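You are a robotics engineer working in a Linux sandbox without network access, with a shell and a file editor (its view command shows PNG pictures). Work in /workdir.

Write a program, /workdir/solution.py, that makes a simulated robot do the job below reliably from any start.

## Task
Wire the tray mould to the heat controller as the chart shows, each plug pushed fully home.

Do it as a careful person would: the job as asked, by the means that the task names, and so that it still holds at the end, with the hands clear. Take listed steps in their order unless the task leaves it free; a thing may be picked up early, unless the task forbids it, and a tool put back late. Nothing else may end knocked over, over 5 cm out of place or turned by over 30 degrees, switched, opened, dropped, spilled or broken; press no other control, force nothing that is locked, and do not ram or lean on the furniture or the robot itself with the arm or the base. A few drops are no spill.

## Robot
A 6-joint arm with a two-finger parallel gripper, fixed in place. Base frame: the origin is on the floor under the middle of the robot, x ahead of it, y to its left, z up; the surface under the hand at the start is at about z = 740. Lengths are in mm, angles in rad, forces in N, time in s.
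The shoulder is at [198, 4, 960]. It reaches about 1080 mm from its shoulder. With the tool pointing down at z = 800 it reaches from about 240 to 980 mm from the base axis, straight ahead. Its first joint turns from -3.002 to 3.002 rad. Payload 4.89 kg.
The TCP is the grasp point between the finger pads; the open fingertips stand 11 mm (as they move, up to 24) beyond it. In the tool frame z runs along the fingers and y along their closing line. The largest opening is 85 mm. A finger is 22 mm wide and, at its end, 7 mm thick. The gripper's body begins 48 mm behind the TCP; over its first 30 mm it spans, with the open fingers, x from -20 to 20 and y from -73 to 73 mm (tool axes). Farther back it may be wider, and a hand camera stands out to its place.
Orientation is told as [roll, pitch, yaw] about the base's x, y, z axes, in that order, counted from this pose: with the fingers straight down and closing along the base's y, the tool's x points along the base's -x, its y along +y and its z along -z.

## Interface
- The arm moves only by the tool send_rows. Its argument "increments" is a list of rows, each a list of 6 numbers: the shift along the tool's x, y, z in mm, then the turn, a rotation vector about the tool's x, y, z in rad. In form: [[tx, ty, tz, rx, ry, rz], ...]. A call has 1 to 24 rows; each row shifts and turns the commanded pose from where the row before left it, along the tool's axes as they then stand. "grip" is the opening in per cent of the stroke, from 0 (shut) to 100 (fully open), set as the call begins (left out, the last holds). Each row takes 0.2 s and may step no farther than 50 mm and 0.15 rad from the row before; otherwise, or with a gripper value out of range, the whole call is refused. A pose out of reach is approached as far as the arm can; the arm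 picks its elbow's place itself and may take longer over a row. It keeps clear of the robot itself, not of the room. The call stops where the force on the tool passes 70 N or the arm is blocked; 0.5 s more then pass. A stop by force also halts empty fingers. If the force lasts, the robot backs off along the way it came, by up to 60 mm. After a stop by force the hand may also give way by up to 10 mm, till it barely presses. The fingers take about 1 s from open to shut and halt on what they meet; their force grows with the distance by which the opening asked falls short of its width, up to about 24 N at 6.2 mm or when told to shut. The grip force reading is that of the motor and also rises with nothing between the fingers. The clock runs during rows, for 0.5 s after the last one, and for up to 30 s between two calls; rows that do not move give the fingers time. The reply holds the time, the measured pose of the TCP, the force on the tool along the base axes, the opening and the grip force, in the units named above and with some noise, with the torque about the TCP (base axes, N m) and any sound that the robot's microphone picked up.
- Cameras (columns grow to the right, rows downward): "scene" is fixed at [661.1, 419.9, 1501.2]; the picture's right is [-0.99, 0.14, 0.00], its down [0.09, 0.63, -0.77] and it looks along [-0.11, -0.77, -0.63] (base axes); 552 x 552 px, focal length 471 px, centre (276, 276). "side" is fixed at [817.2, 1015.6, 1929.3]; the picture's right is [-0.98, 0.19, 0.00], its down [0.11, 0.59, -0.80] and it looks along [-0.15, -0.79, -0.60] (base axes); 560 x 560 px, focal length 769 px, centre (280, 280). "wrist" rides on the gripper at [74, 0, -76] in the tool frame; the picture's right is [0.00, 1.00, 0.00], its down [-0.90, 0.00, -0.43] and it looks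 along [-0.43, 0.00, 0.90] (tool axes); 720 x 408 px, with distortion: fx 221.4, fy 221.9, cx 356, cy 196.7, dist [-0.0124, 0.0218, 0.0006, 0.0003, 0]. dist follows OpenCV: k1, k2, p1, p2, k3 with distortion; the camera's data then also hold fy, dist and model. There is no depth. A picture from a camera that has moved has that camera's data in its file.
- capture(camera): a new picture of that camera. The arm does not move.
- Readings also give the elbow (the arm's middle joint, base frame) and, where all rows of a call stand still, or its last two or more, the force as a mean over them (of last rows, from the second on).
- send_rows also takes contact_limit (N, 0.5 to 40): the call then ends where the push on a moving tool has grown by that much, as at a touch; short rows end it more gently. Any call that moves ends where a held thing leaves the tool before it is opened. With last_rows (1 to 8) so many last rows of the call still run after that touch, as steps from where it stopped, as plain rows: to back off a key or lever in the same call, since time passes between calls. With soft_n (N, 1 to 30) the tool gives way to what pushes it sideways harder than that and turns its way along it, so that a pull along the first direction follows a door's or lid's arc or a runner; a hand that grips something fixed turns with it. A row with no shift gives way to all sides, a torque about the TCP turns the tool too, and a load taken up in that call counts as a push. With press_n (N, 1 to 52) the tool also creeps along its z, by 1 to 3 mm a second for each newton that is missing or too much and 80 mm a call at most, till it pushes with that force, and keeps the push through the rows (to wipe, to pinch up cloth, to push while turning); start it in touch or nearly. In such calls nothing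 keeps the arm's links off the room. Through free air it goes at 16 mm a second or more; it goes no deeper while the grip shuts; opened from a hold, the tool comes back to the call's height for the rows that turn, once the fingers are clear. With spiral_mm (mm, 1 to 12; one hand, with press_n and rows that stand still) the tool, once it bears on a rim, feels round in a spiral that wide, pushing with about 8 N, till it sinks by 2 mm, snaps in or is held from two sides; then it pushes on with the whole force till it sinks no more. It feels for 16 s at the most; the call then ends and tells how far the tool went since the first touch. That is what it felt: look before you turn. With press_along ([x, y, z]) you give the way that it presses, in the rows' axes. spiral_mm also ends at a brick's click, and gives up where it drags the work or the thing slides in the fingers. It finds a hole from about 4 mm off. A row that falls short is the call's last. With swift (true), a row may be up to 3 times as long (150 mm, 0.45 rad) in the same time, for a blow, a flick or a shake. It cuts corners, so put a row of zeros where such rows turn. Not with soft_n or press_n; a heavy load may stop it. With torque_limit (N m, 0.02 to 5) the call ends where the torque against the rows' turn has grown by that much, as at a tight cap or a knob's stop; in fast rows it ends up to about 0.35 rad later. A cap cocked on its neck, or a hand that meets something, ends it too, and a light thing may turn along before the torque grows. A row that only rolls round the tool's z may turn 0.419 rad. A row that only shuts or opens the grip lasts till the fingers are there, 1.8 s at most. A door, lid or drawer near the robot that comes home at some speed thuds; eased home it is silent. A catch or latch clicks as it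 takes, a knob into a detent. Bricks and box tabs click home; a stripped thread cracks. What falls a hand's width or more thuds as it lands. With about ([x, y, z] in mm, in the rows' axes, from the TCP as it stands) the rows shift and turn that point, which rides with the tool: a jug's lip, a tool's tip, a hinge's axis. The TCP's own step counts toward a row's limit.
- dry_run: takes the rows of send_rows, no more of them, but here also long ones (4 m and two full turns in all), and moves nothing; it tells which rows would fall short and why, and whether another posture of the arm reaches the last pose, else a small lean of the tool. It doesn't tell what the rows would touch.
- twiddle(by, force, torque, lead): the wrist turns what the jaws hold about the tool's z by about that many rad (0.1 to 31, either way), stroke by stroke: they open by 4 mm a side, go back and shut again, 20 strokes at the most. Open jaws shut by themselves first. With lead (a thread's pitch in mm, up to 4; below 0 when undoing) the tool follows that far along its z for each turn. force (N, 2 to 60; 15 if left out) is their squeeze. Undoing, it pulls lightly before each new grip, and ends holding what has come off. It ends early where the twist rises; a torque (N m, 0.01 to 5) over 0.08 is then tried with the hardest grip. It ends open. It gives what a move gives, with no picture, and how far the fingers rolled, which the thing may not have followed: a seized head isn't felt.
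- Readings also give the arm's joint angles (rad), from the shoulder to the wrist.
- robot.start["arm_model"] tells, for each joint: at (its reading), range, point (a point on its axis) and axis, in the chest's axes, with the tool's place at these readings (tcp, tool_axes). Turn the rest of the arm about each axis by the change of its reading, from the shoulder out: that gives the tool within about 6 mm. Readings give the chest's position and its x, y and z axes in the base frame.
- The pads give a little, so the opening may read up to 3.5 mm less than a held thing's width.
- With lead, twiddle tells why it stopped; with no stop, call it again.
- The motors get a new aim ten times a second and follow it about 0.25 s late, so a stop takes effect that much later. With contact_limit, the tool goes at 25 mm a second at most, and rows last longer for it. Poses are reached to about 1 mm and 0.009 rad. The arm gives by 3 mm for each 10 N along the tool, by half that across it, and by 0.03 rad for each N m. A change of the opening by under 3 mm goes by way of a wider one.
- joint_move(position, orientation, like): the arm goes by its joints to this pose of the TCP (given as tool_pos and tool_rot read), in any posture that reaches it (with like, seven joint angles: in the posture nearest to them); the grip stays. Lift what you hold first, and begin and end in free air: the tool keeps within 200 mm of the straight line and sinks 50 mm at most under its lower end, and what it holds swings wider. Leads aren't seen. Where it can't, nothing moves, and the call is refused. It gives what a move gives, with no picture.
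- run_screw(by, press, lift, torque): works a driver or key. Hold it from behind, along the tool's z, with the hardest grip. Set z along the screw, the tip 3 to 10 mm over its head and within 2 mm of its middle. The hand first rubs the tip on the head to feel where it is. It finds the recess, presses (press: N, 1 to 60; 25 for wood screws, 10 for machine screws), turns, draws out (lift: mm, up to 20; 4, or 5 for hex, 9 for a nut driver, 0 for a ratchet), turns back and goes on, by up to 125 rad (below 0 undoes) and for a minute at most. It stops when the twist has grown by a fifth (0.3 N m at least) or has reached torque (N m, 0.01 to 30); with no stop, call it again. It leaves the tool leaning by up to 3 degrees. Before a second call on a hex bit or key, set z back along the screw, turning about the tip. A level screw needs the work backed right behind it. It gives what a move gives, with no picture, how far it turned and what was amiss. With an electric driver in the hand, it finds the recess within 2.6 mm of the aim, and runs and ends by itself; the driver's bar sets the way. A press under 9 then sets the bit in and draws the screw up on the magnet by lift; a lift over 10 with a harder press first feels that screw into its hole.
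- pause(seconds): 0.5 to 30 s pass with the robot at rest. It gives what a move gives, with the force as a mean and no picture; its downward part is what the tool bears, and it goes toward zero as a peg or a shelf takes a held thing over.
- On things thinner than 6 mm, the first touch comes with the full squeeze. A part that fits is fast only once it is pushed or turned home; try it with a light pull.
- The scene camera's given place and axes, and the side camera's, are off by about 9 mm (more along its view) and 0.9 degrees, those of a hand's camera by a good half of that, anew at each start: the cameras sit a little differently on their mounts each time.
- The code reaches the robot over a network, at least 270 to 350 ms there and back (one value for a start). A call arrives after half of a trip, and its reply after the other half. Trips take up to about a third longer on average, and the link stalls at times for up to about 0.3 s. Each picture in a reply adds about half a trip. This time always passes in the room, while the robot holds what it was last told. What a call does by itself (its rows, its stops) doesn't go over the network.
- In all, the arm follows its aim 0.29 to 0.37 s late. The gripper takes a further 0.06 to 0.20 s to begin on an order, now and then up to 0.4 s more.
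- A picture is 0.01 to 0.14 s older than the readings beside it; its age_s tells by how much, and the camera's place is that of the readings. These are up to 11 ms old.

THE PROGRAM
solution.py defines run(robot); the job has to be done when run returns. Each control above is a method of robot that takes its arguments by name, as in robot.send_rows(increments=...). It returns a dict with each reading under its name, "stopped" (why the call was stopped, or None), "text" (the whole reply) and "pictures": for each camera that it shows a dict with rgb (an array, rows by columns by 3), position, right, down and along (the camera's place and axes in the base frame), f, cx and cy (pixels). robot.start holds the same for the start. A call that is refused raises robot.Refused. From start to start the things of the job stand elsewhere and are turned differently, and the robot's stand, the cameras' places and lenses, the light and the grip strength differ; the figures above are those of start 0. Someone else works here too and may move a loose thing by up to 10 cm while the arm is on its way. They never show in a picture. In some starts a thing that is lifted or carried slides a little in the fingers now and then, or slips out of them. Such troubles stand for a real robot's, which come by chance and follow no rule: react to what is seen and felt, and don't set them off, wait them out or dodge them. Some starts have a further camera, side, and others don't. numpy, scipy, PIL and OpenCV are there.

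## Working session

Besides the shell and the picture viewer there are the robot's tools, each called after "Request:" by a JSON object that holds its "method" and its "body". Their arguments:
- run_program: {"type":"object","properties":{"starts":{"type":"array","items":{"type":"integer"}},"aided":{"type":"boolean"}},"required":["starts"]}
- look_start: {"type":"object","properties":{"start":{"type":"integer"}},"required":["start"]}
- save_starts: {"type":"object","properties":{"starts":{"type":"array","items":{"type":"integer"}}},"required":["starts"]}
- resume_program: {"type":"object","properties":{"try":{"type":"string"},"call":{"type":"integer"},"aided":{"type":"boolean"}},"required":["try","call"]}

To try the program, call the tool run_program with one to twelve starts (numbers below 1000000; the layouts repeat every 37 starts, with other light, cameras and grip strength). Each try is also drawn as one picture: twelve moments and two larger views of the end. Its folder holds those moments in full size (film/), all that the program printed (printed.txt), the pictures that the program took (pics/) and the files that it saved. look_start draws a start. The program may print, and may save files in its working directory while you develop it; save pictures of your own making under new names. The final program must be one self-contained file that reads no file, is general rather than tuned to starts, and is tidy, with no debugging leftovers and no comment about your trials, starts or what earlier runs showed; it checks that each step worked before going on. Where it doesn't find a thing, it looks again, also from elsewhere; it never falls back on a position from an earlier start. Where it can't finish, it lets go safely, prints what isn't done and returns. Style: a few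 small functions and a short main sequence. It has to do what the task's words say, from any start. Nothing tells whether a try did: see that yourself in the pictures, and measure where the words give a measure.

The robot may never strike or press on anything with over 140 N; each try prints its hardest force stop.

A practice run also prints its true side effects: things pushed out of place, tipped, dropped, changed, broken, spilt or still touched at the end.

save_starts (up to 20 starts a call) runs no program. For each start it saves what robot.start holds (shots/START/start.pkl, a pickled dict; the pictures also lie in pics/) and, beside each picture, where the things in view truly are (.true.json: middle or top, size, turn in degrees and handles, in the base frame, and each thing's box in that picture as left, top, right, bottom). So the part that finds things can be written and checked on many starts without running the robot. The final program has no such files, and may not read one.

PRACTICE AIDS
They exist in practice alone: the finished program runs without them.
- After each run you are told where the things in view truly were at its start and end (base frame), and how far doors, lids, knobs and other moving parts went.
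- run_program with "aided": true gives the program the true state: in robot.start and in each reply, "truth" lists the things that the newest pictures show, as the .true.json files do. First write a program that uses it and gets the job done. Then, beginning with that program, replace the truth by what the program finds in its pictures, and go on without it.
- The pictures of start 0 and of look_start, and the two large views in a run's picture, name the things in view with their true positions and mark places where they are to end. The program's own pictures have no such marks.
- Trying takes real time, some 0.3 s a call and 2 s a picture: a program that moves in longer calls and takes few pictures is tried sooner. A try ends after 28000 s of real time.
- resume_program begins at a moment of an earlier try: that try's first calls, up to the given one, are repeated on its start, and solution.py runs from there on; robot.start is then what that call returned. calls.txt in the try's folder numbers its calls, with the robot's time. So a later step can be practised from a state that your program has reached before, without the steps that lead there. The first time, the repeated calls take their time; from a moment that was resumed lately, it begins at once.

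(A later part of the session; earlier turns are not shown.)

View /workdir/v/a.png

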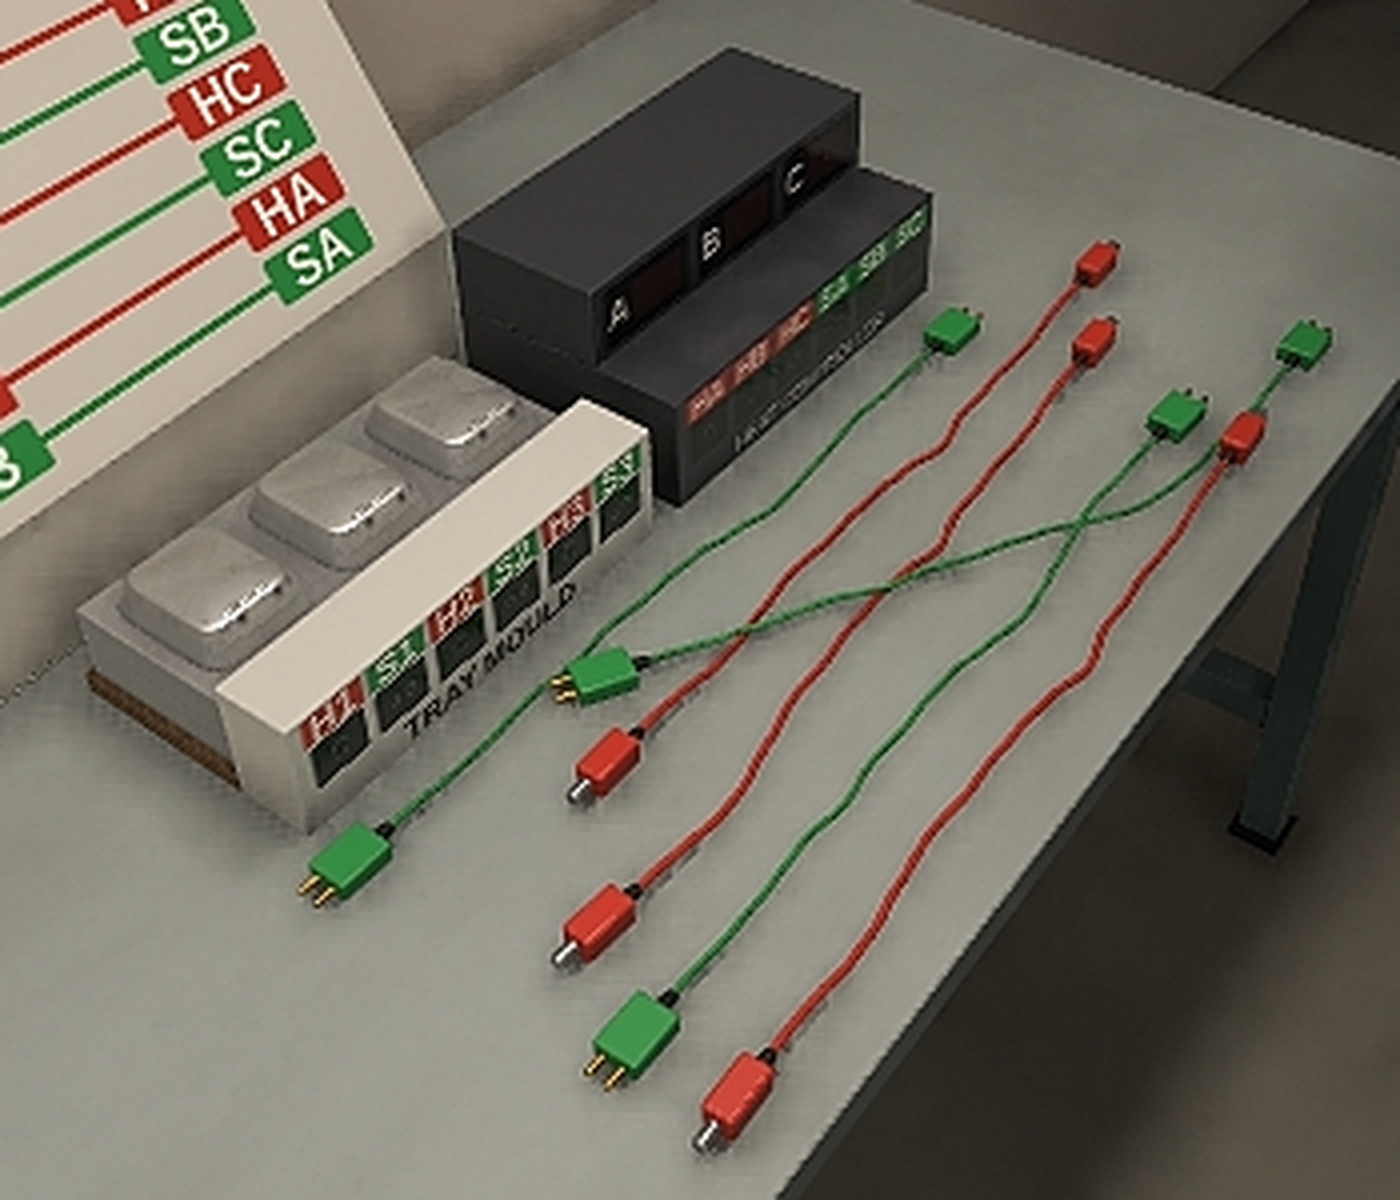

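View /workdir/v/m0.png

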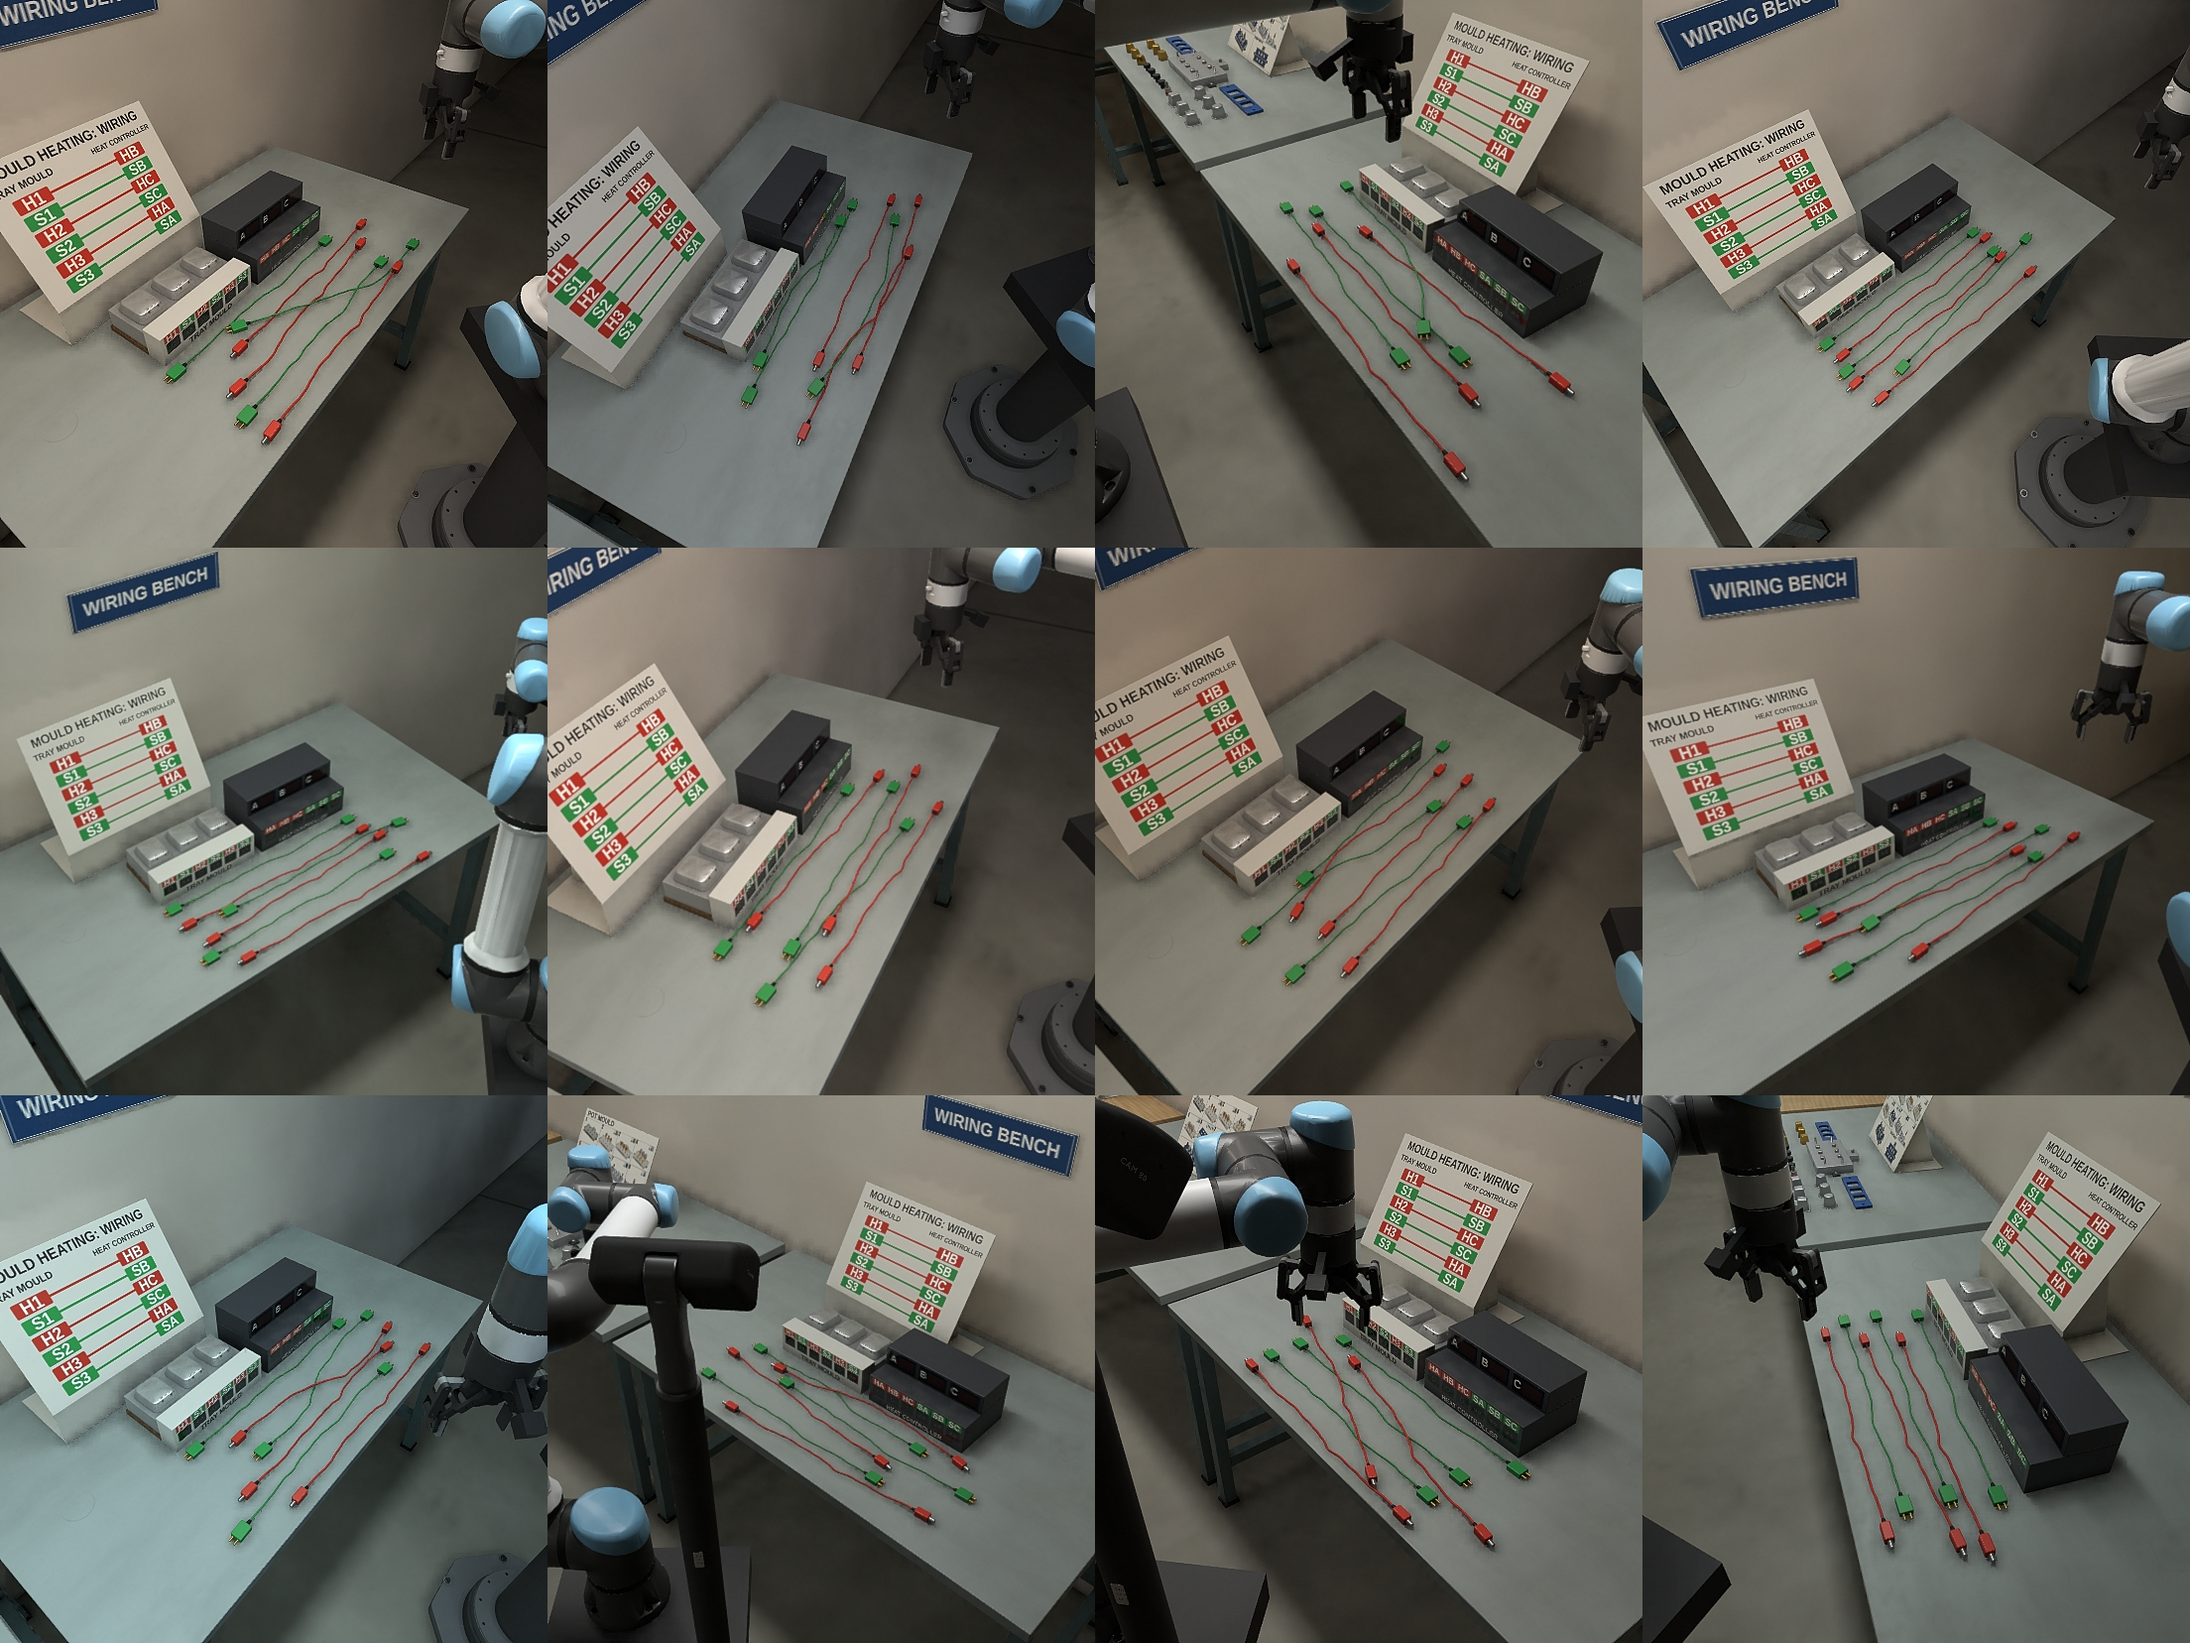

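View /workdir/v/m12.png

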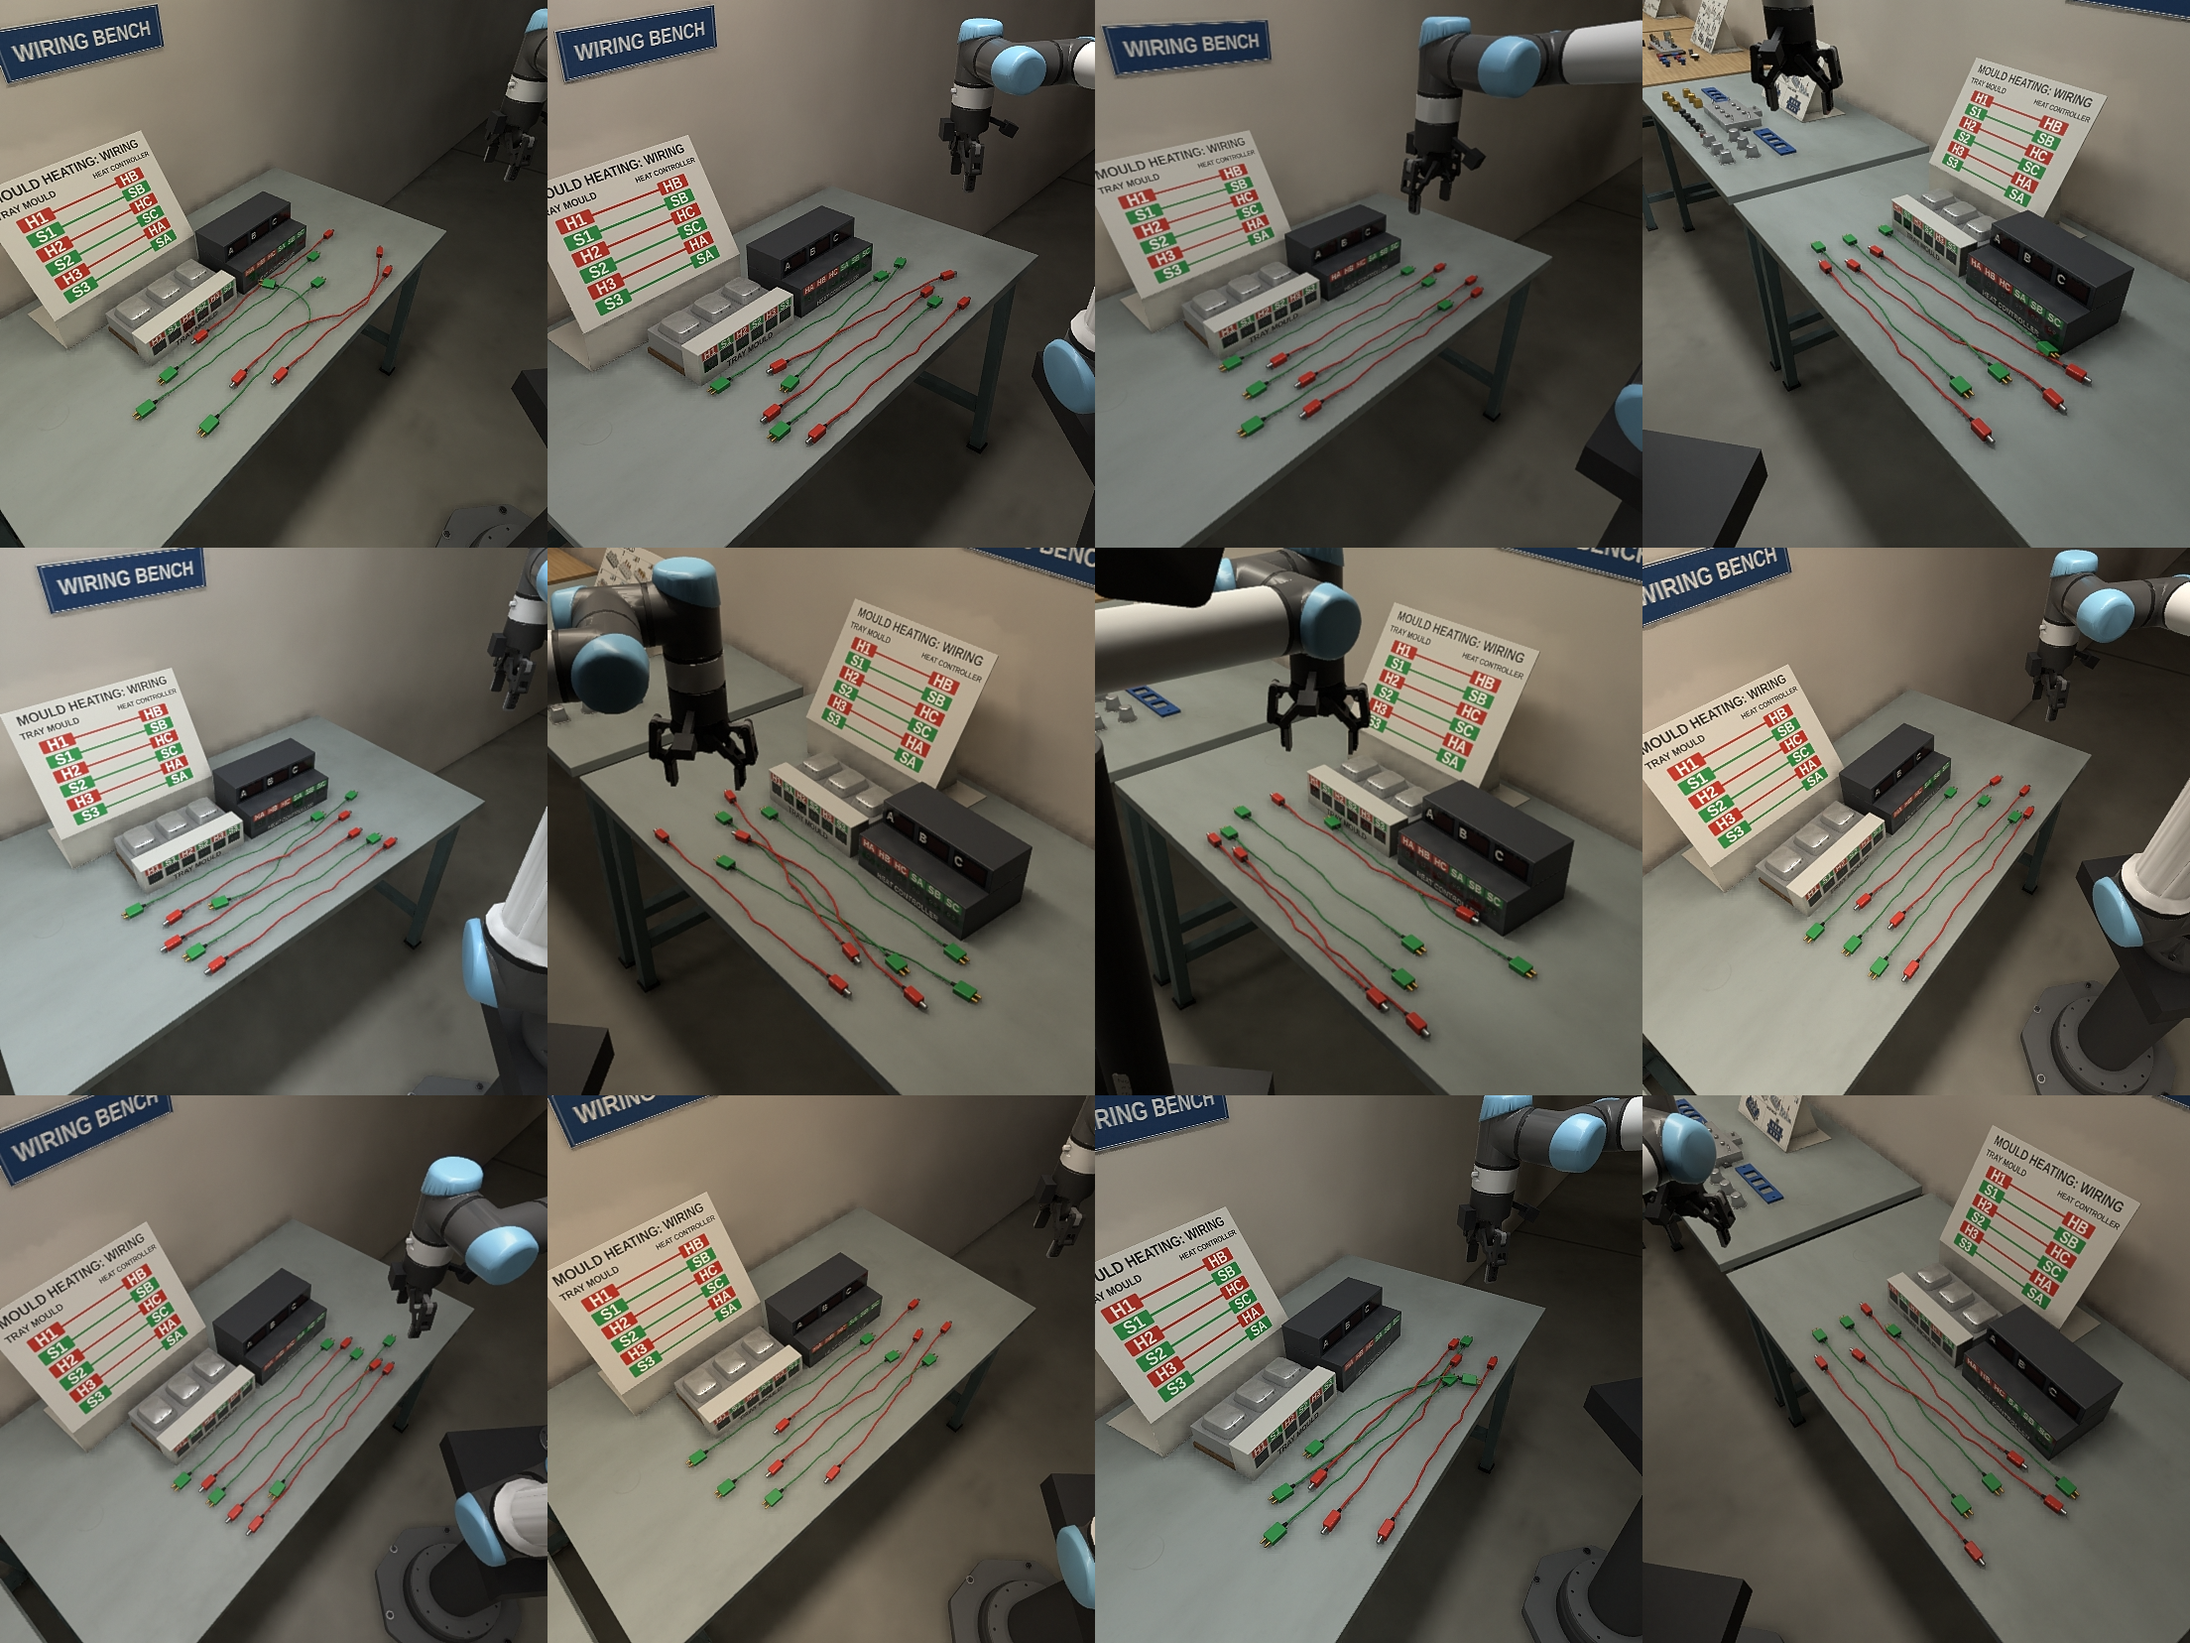

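View /workdir/v/m24.png

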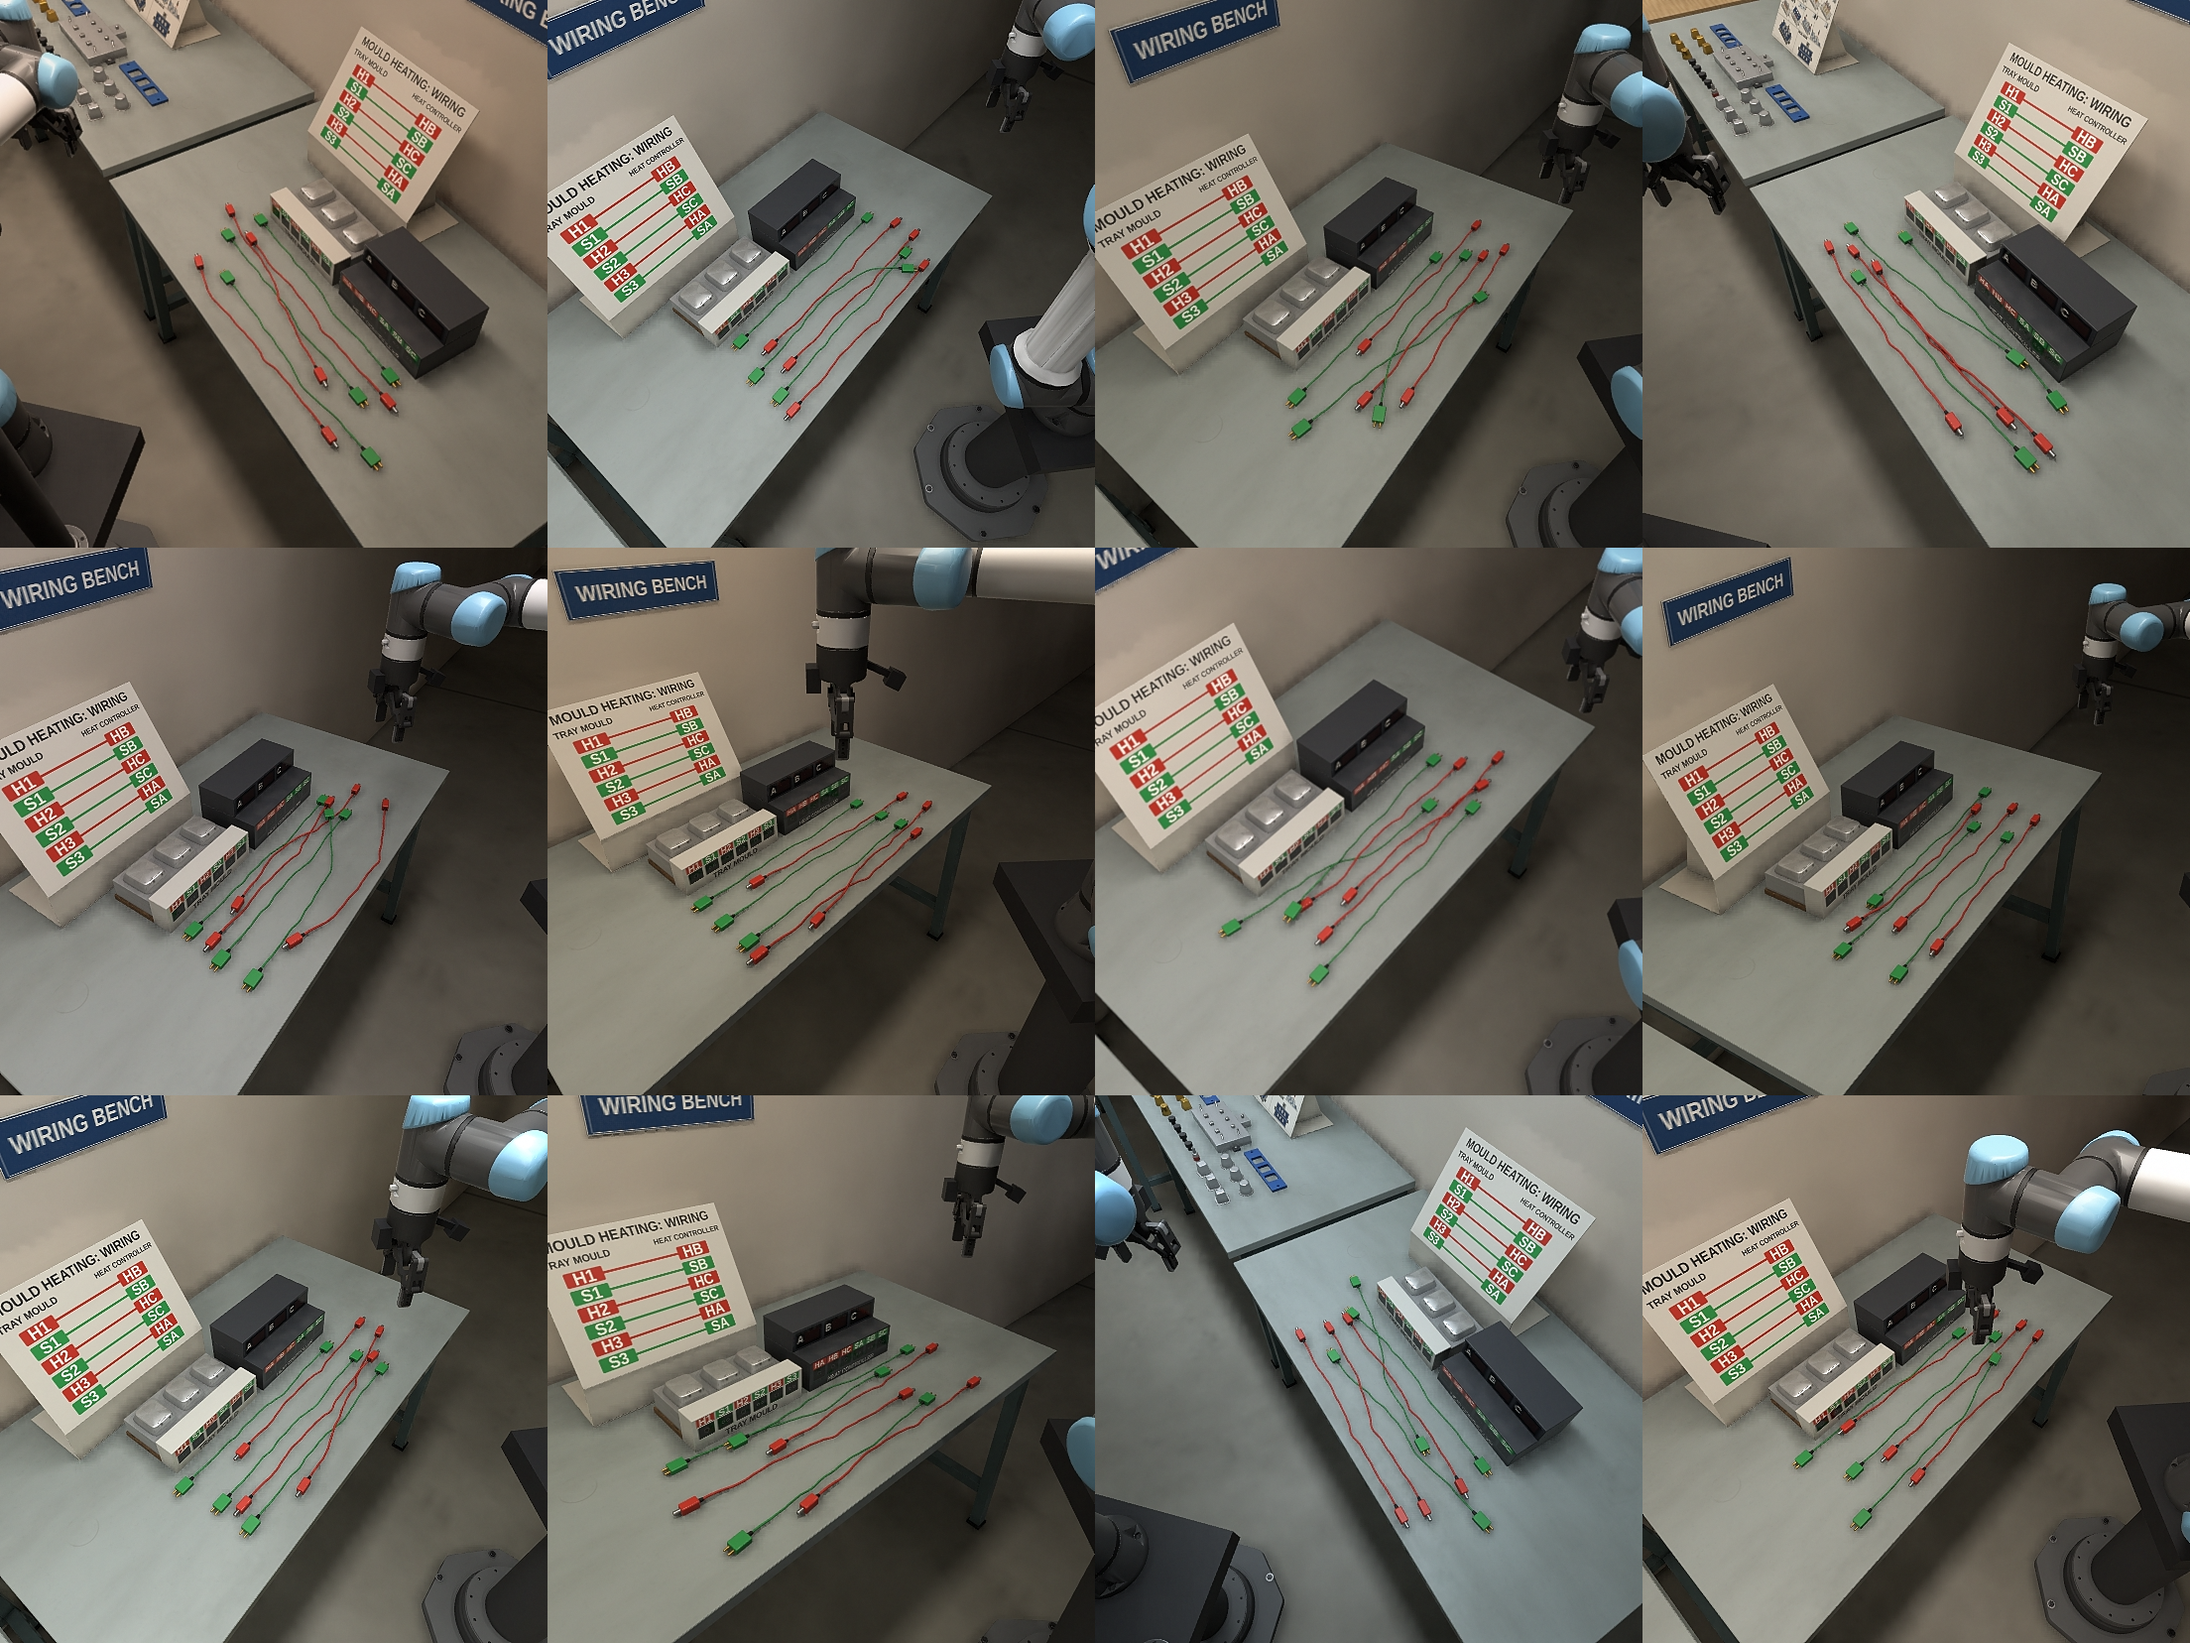

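```bash
cd /workdir; python3 -c "
import json,collections
names=collections.Counter()
for s in range(37):
    for c in ['scene','wrist','side']:
        t=json.load(open(f'shots/{s}/pics/000_{c}.true.json'))
        for x in t['things']: names[x['name']]+=1
        for k in t:
            if k not in('things','time_s'): print(k)
print(names)
for c in ['wrist','side']:
    t=json.load(open(f'shots/2/pics/000_{c}.true.json'))
    for x in t['things']: print(x)
"
```

```text
Counter({'heater plug': 666, 'sensor plug': 444, 'heater lead': 333, 'sensor lead': 333})
{'name': 'heater lead', 'centre': [540.0, 32.0, 744.0], 'corners': [[541.0, 280.0, 749.0], [539.0, -216.0, 749.0], [539.0, -216.0, 749.0], [541.0, 280.0, 749.0]], 'top_z': 749.0, 'box': [193, 83, 448, 95]}
{'name': 'heater plug', 'centre': [541.0, 306.0, 749.0], 'size': [18.0, 18.0, 57.0], 'yaw': 0.0, 'tilt': 90, 'foot_top_z': [740.0, 758.0], 'box': [447, 83, 478, 95]}
{'name': 'heater plug', 'centre': [539.0, -243.0, 749.0], 'size': [18.0, 18.0, 57.0], 'yaw': 180.0, 'tilt': 90, 'foot_top_z': [740.0, 758.0], 'box': [162, 85, 194, 95]}
{'name': 'sensor lead', 'centre': [609.0, 247.0, 743.0], 'corners': [[592.0, -1.0, 746.0], [592.0, -1.0, 746.0], [626.0, 494.0, 746.0], [626.0, 494.0, 746.0]], 'top_z': 747.0, 'box': [308, 117, 543, 134]}
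{'name': 'sensor plug', 'centre': [628.0, 520.0, 746.0], 'size': [25.0, 13.0, 56.0], 'yaw': -4.0, 'tilt': 90, 'foot_top_z': [740.0, 753.0], 'box': [542, 126, 572, 140]}
{'name': 'sensor plug', 'centre': [590.0, -27.0, 746.0], 'size': [25.0, 13.0, 56.0], 'yaw': 176.0, 'tilt': 90, 'foot_top_z': [740.0, 753.0], 'box': [281, 110, 309, 124]}
{'name': 'heater lead', 'centre': [645.0, 119.0, 744.0], 'corners': [[649.0, 367.0, 749.0], [641.0, -129.0, 749.0], [641.0, -129.0, 749.0], [649.0, 367.0, 749.0]], 'top_z': 749.0, 'box': [250, 138, 480, 147]}
{'name': 'heater plug', 'centre': [649.0, 393.0, 749.0], 'size': [18.0, 18.0, 57.0], 'yaw': -1.0, 'tilt': 90, 'foot_top_z': [740.0, 758.0], 'box': [479, 140, 507, 149]}
{'name': 'heater plug', 'centre': [640.0, -156.0, 749.0], 'size': [18.0, 18.0, 57.0], 'yaw': 179.0, 'tilt': 90, 'foot_top_z': [740.0, 758.0], 'box': [223, 138, 250, 147]}
{'name': 'sensor lead', 'centre': [682.0, 192.0, 743.0], 'corners': [[682.0, 440.0, 746.0], [682.0, -56.0, 746.0], [682.0, -56.0, 746.0], [682.0, 440.0, 746.0]], 'top_z': 747.0, 'box': [288, 155, 510, 162]}
{'name': 'sensor plug', 'centre': [682.0, 466.0, 746.0], 'size': [25.0, 13.0, 56.0], 'yaw': 0.0, 'tilt': 90, 'foot_top_z': [740.0, 753.0], 'box': [509, 152, 535, 165]}
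{'name': 'sensor plug', 'centre': [682.0, -82.0, 746.0], 'size': [25.0, 13.0, 56.0], 'yaw': -180.0, 'tilt': 90, 'foot_top_z': [740.0, 753.0], 'box': [262, 155, 288, 167]}
{'name': 'heater lead', 'centre': [762.0, 51.0, 744.0], 'corners': [[739.0, 298.0, 749.0], [784.0, -196.0, 749.0], [784.0, -196.0, 749.0], [739.0, 298.0, 749.0]], 'top_z': 749.0, 'box': [235, 183, 441, 204]}
{'name': 'heater plug', 'centre': [736.0, 324.0, 749.0], 'size': [18.0, 18.0, 57.0], 'yaw': 5.0, 'tilt': 90, 'foot_top_z': [740.0, 758.0], 'box': [440, 177, 466, 188]}
{'name': 'heater plug', 'centre': [785.0, -222.0, 749.0], 'size': [18.0, 18.0, 57.0], 'yaw': -177.0, 'tilt': 90, 'foot_top_z': [740.0, 758.0], 'box': [212, 199, 235, 208]}
{'name': 'sensor lead', 'centre': [767.0, 253.0, 744.0], 'corners': [[681.0, 26.0, 749.0], [681.0, 26.0, 749.0], [801.0, 497.0, 746.0], [801.0, 497.0, 746.0]], 'top_z': 749.0, 'box': [324, 160, 519, 207]}
{'name': 'heater lead', 'centre': [540.0, 32.0, 744.0], 'corners': [[541.0, 280.0, 749.0], [539.0, -216.0, 749.0], [539.0, -216.0, 749.0], [541.0, 280.0, 749.0]], 'top_z': 749.0, 'box': [316, 230, 431, 356]}
{'name': 'heater plug', 'centre': [541.0, 306.0, 749.0], 'size': [18.0, 18.0, 57.0], 'yaw': 0.0, 'tilt': 90, 'foot_top_z': [740.0, 758.0], 'box': [299, 354, 317, 374]}
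{'name': 'heater plug', 'centre': [539.0, -243.0, 749.0], 'size': [18.0, 18.0, 57.0], 'yaw': 180.0, 'tilt': 90, 'foot_top_z': [740.0, 758.0], 'box': [429, 217, 442, 231]}
{'name': 'sensor lead', 'centre': [609.0, 247.0, 743.0], 'corners': [[592.0, -1.0, 746.0], [592.0, -1.0, 746.0], [626.0, 494.0, 746.0], [626.0, 494.0, 746.0]], 'top_z': 747.0, 'box': [226, 269, 369, 399]}
{'name': 'sensor plug', 'centre': [628.0, 520.0, 746.0], 'size': [25.0, 13.0, 56.0], 'yaw': -4.0, 'tilt': 90, 'foot_top_z': [740.0, 753.0], 'box': [205, 398, 227, 419]}
{'name': 'sensor plug', 'centre': [590.0, -27.0, 746.0], 'size': [25.0, 13.0, 56.0], 'yaw': 176.0, 'tilt': 90, 'foot_top_z': [740.0, 753.0], 'box': [367, 256, 384, 271]}
{'name': 'heater lead', 'centre': [645.0, 119.0, 744.0], 'corners': [[649.0, 367.0, 749.0], [641.0, -129.0, 749.0], [641.0, -129.0, 749.0], [649.0, 367.0, 749.0]], 'top_z': 749.0, 'box': [258, 229, 382, 353]}
{'name': 'heater plug', 'centre': [649.0, 393.0, 749.0], 'size': [18.0, 18.0, 57.0], 'yaw': -1.0, 'tilt': 90, 'foot_top_z': [740.0, 758.0], 'box': [240, 352, 259, 371]}
{'name': 'heater plug', 'centre': [640.0, -156.0, 749.0], 'size': [18.0, 18.0, 57.0], 'yaw': 179.0, 'tilt': 90, 'foot_top_z': [740.0, 758.0], 'box': [381, 217, 395, 231]}
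{'name': 'sensor lead', 'centre': [682.0, 192.0, 743.0], 'corners': [[682.0, 440.0, 746.0], [682.0, -56.0, 746.0], [682.0, -56.0, 746.0], [682.0, 440.0, 746.0]], 'top_z': 747.0, 'box': [226, 238, 354, 366]}
{'name': 'sensor plug', 'centre': [682.0, 466.0, 746.0], 'size': [25.0, 13.0, 56.0], 'yaw': 0.0, 'tilt': 90, 'foot_top_z': [740.0, 753.0], 'box': [207, 366, 227, 386]}
{'name': 'sensor plug', 'centre': [682.0, -82.0, 746.0], 'size': [25.0, 13.0, 56.0], 'yaw': -180.0, 'tilt': 90, 'foot_top_z': [740.0, 753.0], 'box': [352, 225, 368, 239]}
{'name': 'heater lead', 'centre': [762.0, 51.0, 744.0], 'corners': [[739.0, 298.0, 749.0], [784.0, -196.0, 749.0], [784.0, -196.0, 749.0], [739.0, 298.0, 749.0]], 'top_z': 749.0, 'box': [250, 190, 355, 311]}
{'name': 'heater plug', 'centre': [736.0, 324.0, 749.0], 'size': [18.0, 18.0, 57.0], 'yaw': 5.0, 'tilt': 90, 'foot_top_z': [740.0, 758.0], 'box': [235, 310, 252, 328]}
{'name': 'heater plug', 'centre': [785.0, -222.0, 749.0], 'size': [18.0, 18.0, 57.0], 'yaw': -177.0, 'tilt': 90, 'foot_top_z': [740.0, 758.0], 'box': [354, 178, 366, 191]}
{'name': 'sensor lead', 'centre': [767.0, 253.0, 744.0], 'corners': [[681.0, 26.0, 749.0], [681.0, 26.0, 749.0], [801.0, 497.0, 746.0], [801.0, 497.0, 746.0]], 'top_z': 749.0, 'box': [174, 256, 335, 352]}
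```

```bash
cd /workdir; cat > base.py <<'EOF'
import numpy as np, cv2, pickle, time
from scipy.spatial.transform import Rotation as Rot
DOWN = np.diag([-1.0, 1.0, -1.0])
def tool_R(r): return Rot.from_euler('xyz', r['tool_rot']).as_matrix() @ DOWN
def aim(yaw, lean=0.0, roll=0.0):
    return Rot.from_euler('xyz', [roll, -lean, yaw]).as_matrix() @ DOWN
def rows_to(p0, R0, p1, R1, step=45.0, turn=0.14):
    rv = Rot.from_matrix(R0.T @ R1).as_rotvec()
    n = int(max(1, np.ceil(np.linalg.norm(p1 - p0) / step), np.ceil(np.linalg.norm(rv) / turn)))
    rows = []
    for i in range(n):
        R = R0 @ Rot.from_rotvec(rv * i / n).as_matrix()
        rows.append([*map(float, R.T @ (p1 - p0) / n), *map(float, rv / n)])
    return rows
def ray(c, u, v):
    return np.array(c['along']) + (u - c['cx']) / c['f'] * np.array(c['right']) + (v - c['cy']) / c.get('fy', c['f']) * np.array(c['down'])
def onz(c, u, v, z):
    d = ray(c, u, v); p = np.array(c['position']); return p + d * (z - p[2]) / d[2]
EOF
python3 -c "
from base import *
d=pickle.load(open('shots/0/start.pkl','rb'));c=d['pictures']['scene']
for u,v in [(308,832),(650,520),(680,503),(928,290)]:
    print(onz(c,90+u/4,160+v/4,740))
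"
cat base.py > solution.py; cat >> solution.py <<'EOF'

def run(robot):
    st = {'r': robot.start}
    log = []
    def go(p, R, **kw):
        r = st['r']
        rows = rows_to(np.array(r['tool_pos']), tool_R(r), np.array(p, float), R)
        for i in range(0, len(rows), 24):
            t = time.time()
            r = robot.send_rows(increments=rows[i:i+24], **kw)
            print('real', time.time() - t, len(rows), 'pics', list(r['pictures']), r['text'], 'err', np.array(r['tool_pos']) - p)
        st['r'] = r
    def snap(c='wrist'):
        t = time.time()
        r = robot.capture(camera=c)
        print('capture', time.time() - t, {k: v for k, v in r.items() if k != 'pictures'})
        log.append((st['r'], r))
    yaw = np.radians(-45)
    f = np.array([np.cos(yaw), np.sin(yaw), 0]); l = np.array([-f[1], f[0], 0]); up = np.array([0, 0, 1.0])
    o = np.array([610, -425, 740.0])
    go(o - 100 * f + 260 * up, aim(yaw)); snap()
    go(o - 170 * f + 260 * up, aim(yaw, -0.4)); snap()
    go(o - 100 * f + 200 * up, aim(yaw, 0.9)); snap()
    for s in (120, -120):
        go(o - 80 * f + 120 * up + s * l, aim(yaw, 0.6)); snap()
        go(o - 50 * f + 85 * up + s * l, aim(yaw, 0.7)); snap(); snap('scene')
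        go(o - 80 * f + 120 * up + s * l, aim(yaw, 0.6))
    go([651, -62, 850], aim(yaw + np.pi / 2)); snap()
    go([651, -62, 775], aim(yaw + np.pi / 2)); snap(); snap('scene')
    go([651, -62, 775], aim(yaw)); snap()
    go([651, -62, 775], aim(yaw - np.pi / 2)); snap()
    go([651, -62, 850], aim(yaw), grip=25); snap()
    pickle.dump(log, open('log.pkl', 'wb'))
EOF
```

```text
[ 792.29442782 -235.50591305  740.        ]
[ 592.26522672 -453.27608699  740.        ]
[ 572.11418705 -466.58836309  740.        ]
[ 368.13260112 -674.5900486   740.        ]
```

```bash
cd /workdir; sed -i 's/o = np.array(\[610, -425, 740.0\])/o = np.array([580, -455, 740.0])/' solution.py
```

```text
(no output)
```

Request:
{"method": "run_program", "body": {"starts": [0], "aided": true}}

```text
start 0: the program ran to its end; ended at 38 s after 29 calls; force stops 0; side effects: none; picture: runs/003_start0/film.png
truly, at the start (base frame, mm): heater lead middle [422.0, -223.0, 744.0]; heater plug middle [610.0, -23.0, 749.0], turned -43.0 degrees; heater plug middle [233.0, -422.0, 749.0], turned 137.0 degrees; sensor lead middle [458.0, -257.0, 744.0]; sensor plug middle [651.0, -62.0, 746.0], turned -45.0 degrees; sensor plug middle [265.0, -451.0, 746.0], turned 133.0 degrees; heater lead middle [477.0, -326.0, 744.0]; heater plug middle [662.0, -123.0, 749.0], turned -49.0 degrees; heater plug middle [295.0, -531.0, 749.0], turned 138.0 degrees; sensor lead middle [386.0, -370.0, 744.0]; sensor plug middle [645.0, -285.0, 747.0], turned -74.0 degrees; sensor plug middle [158.0, -509.0, 746.0], turned 135.0 degrees; heater lead middle [458.0, -419.0, 744.0]; heater plug middle [648.0, -221.0, 749.0], turned -44.0 degrees; heater plug middle [268.0, -617.0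, 749.0], turned 136.0 degrees; sensor lead middle [582.0, -371.0, 743.0]
truly, at the end (base frame, mm): heater lead middle [422.0, -223.0, 744.0]; heater plug middle [610.0, -23.0, 749.0], turned -43.0 degrees; heater plug middle [233.0, -422.0, 749.0], turned 137.0 degrees; sensor lead middle [458.0, -257.0, 744.0]; sensor plug middle [651.0, -62.0, 746.0], turned -45.0 degrees; sensor plug middle [265.0, -451.0, 746.0], turned 133.0 degrees; heater lead middle [477.0, -326.0, 744.0]; heater plug middle [662.0, -123.0, 749.0], turned -49.0 degrees; heater plug middle [295.0, -531.0, 749.0], turned 138.0 degrees; sensor lead middle [386.0, -370.0, 744.0]; sensor plug middle [645.0, -285.0, 747.0], turned -74.0 degrees; sensor plug middle [158.0, -509.0, 746.0], turned 135.0 degrees; heater lead middle [458.0, -419.0, 744.0]; heater plug middle [648.0, -221.0, 749.0], turned -44.0 degrees; heater plug middle [268.0, -617.0, 749.0], turned 136.0 degrees; sensor lead middle [582.0, -371.0, 743.0]
re': [422.0, -223.0, 744.0], 'corners': [[592.0, -42.0, 749.0], [251.0, -402.0, 749.0], [251.0, -402.0, 749.0], [592.0, -42.0, 749.0]], 'top_z': 749.0}, {'name': 'heater plug', 'centre': [610.0, -23.0, 749.0], 'size': [18.0, 18.0, 57.0], 'yaw': -43.0, 'tilt': 90, 'foot_top_z': [740.0, 758.0]}, {'name': 'heater plug', 'centre': [233.0, -422.0, 749.0], 'size': [18.0, 18.0, 57.0], 'yaw': 137.0, 'tilt': 90, 'foot_top_z': [740.0, 758.0]}, {'name': 'sensor lead', 'centre': [458.0, -257.0, 744.0], 'corners': [[632.0, -81.0, 746.0], [284.0, -434.0, 746.0], [284.0, -434.0, 746.0], [632.0, -81.0, 746.0]], 'top_z': 747.0}, {'name': 'sensor plug', 'centre': [651.0, -62.0, 746.0], 'size': [25.0, 13.0, 56.0], 'yaw': -45.0, 'tilt': 90, 'foot_top_z': [740.0, 753.0]}, {'name': 'sensor plug',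 'centre': [265.0, -451.0, 746.0], 'size': [25.0, 13.0, 56.0], 'yaw': 133.0, 'tilt': 90, 'foot_top_z': [740.0, 753.0]}, {'name': 'heater lead', 'centre': [477.0, -326.0, 744.0], 'corners': [[642.0, -141.0, 749.0], [313.0, -511.0, 749.0], [313.0, -511.0, 749.0], [642.0, -141.0, 749.0]], 'top_z': 749.0}, {'name': 'heater plug', 'centre': [662.0, -123.0, 749.0], 'size': [18.0, 18.0, 57.0], 'yaw': -49.0, 'tilt': 90, 'foot_top_z': [740.0, 758.0]}, {'name': 'heater plug', 'centre': [295.0, -531.0, 749.0], 'size': [18.0, 18.0, 57.0], 'yaw': 138.0, 'tilt': 90, 'foot_top_z': [740.0, 758.0]}, {'name': 'sensor lead', 'centre': [386.0, -370.0, 744.0], 'corners': [[176.0, -491.0, 746.0], [176.0, -491.0, 746.0], [620.0, -292.0, 746.0], [620.0, -292.0, 746.0]], 'top_z': 747.0}, {'name': 'sensor plug', 'centre': [645.0, -285.0, 747.0], 'size': [25.0, 13.0, 56.0], 'yaw': -74.0, 'tilt': 90, 'foot_top_z': [740.0, 753.0]}, {'name': 'sensor plug', 'centre': [158.0, -509.0, 746.0], 'size': [25.0, 13.0, 56.0], 'yaw': 135.0, 'tilt': 90, 'foot_top_z': [740.0, 753.0]}, {'name': 'heater lead', 'centre': [458.0, -419.0, 744.0], 'corners': [[630.0, -240.0, 749.0], [286.0, -598.0, 749.0], [286.0, -598.0, 749.0], [630.0, -240.0, 749.0]], 'top_z': 749.0}, {'name': 'heater plug', 'centre': [648.0, -221.0, 749.0], 'size': [18.0, 18.0, 57.0], 'yaw': -44.0, 'tilt': 90, 'foot_top_z': [740.0, 758.0]}, {'name': 'heater plug', 'centre': [268.0, -617.0, 749.0], 'size': [18.0, 18.0, 57.0], 'yaw': 136.0, 'tilt': 90, 'foot_top_z': [740.0, 758.0]}, {'name': 'sensor lead', 'centre': [582.0, -371.0, 743.0], 'corners': [[403.0, -543.0, 746.0], [403.0, -543.0, 746.0], [761.0, -199.0, 746.0], [761.0, -199.0, 746.0]], 'top_z': 747.0}]}
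```

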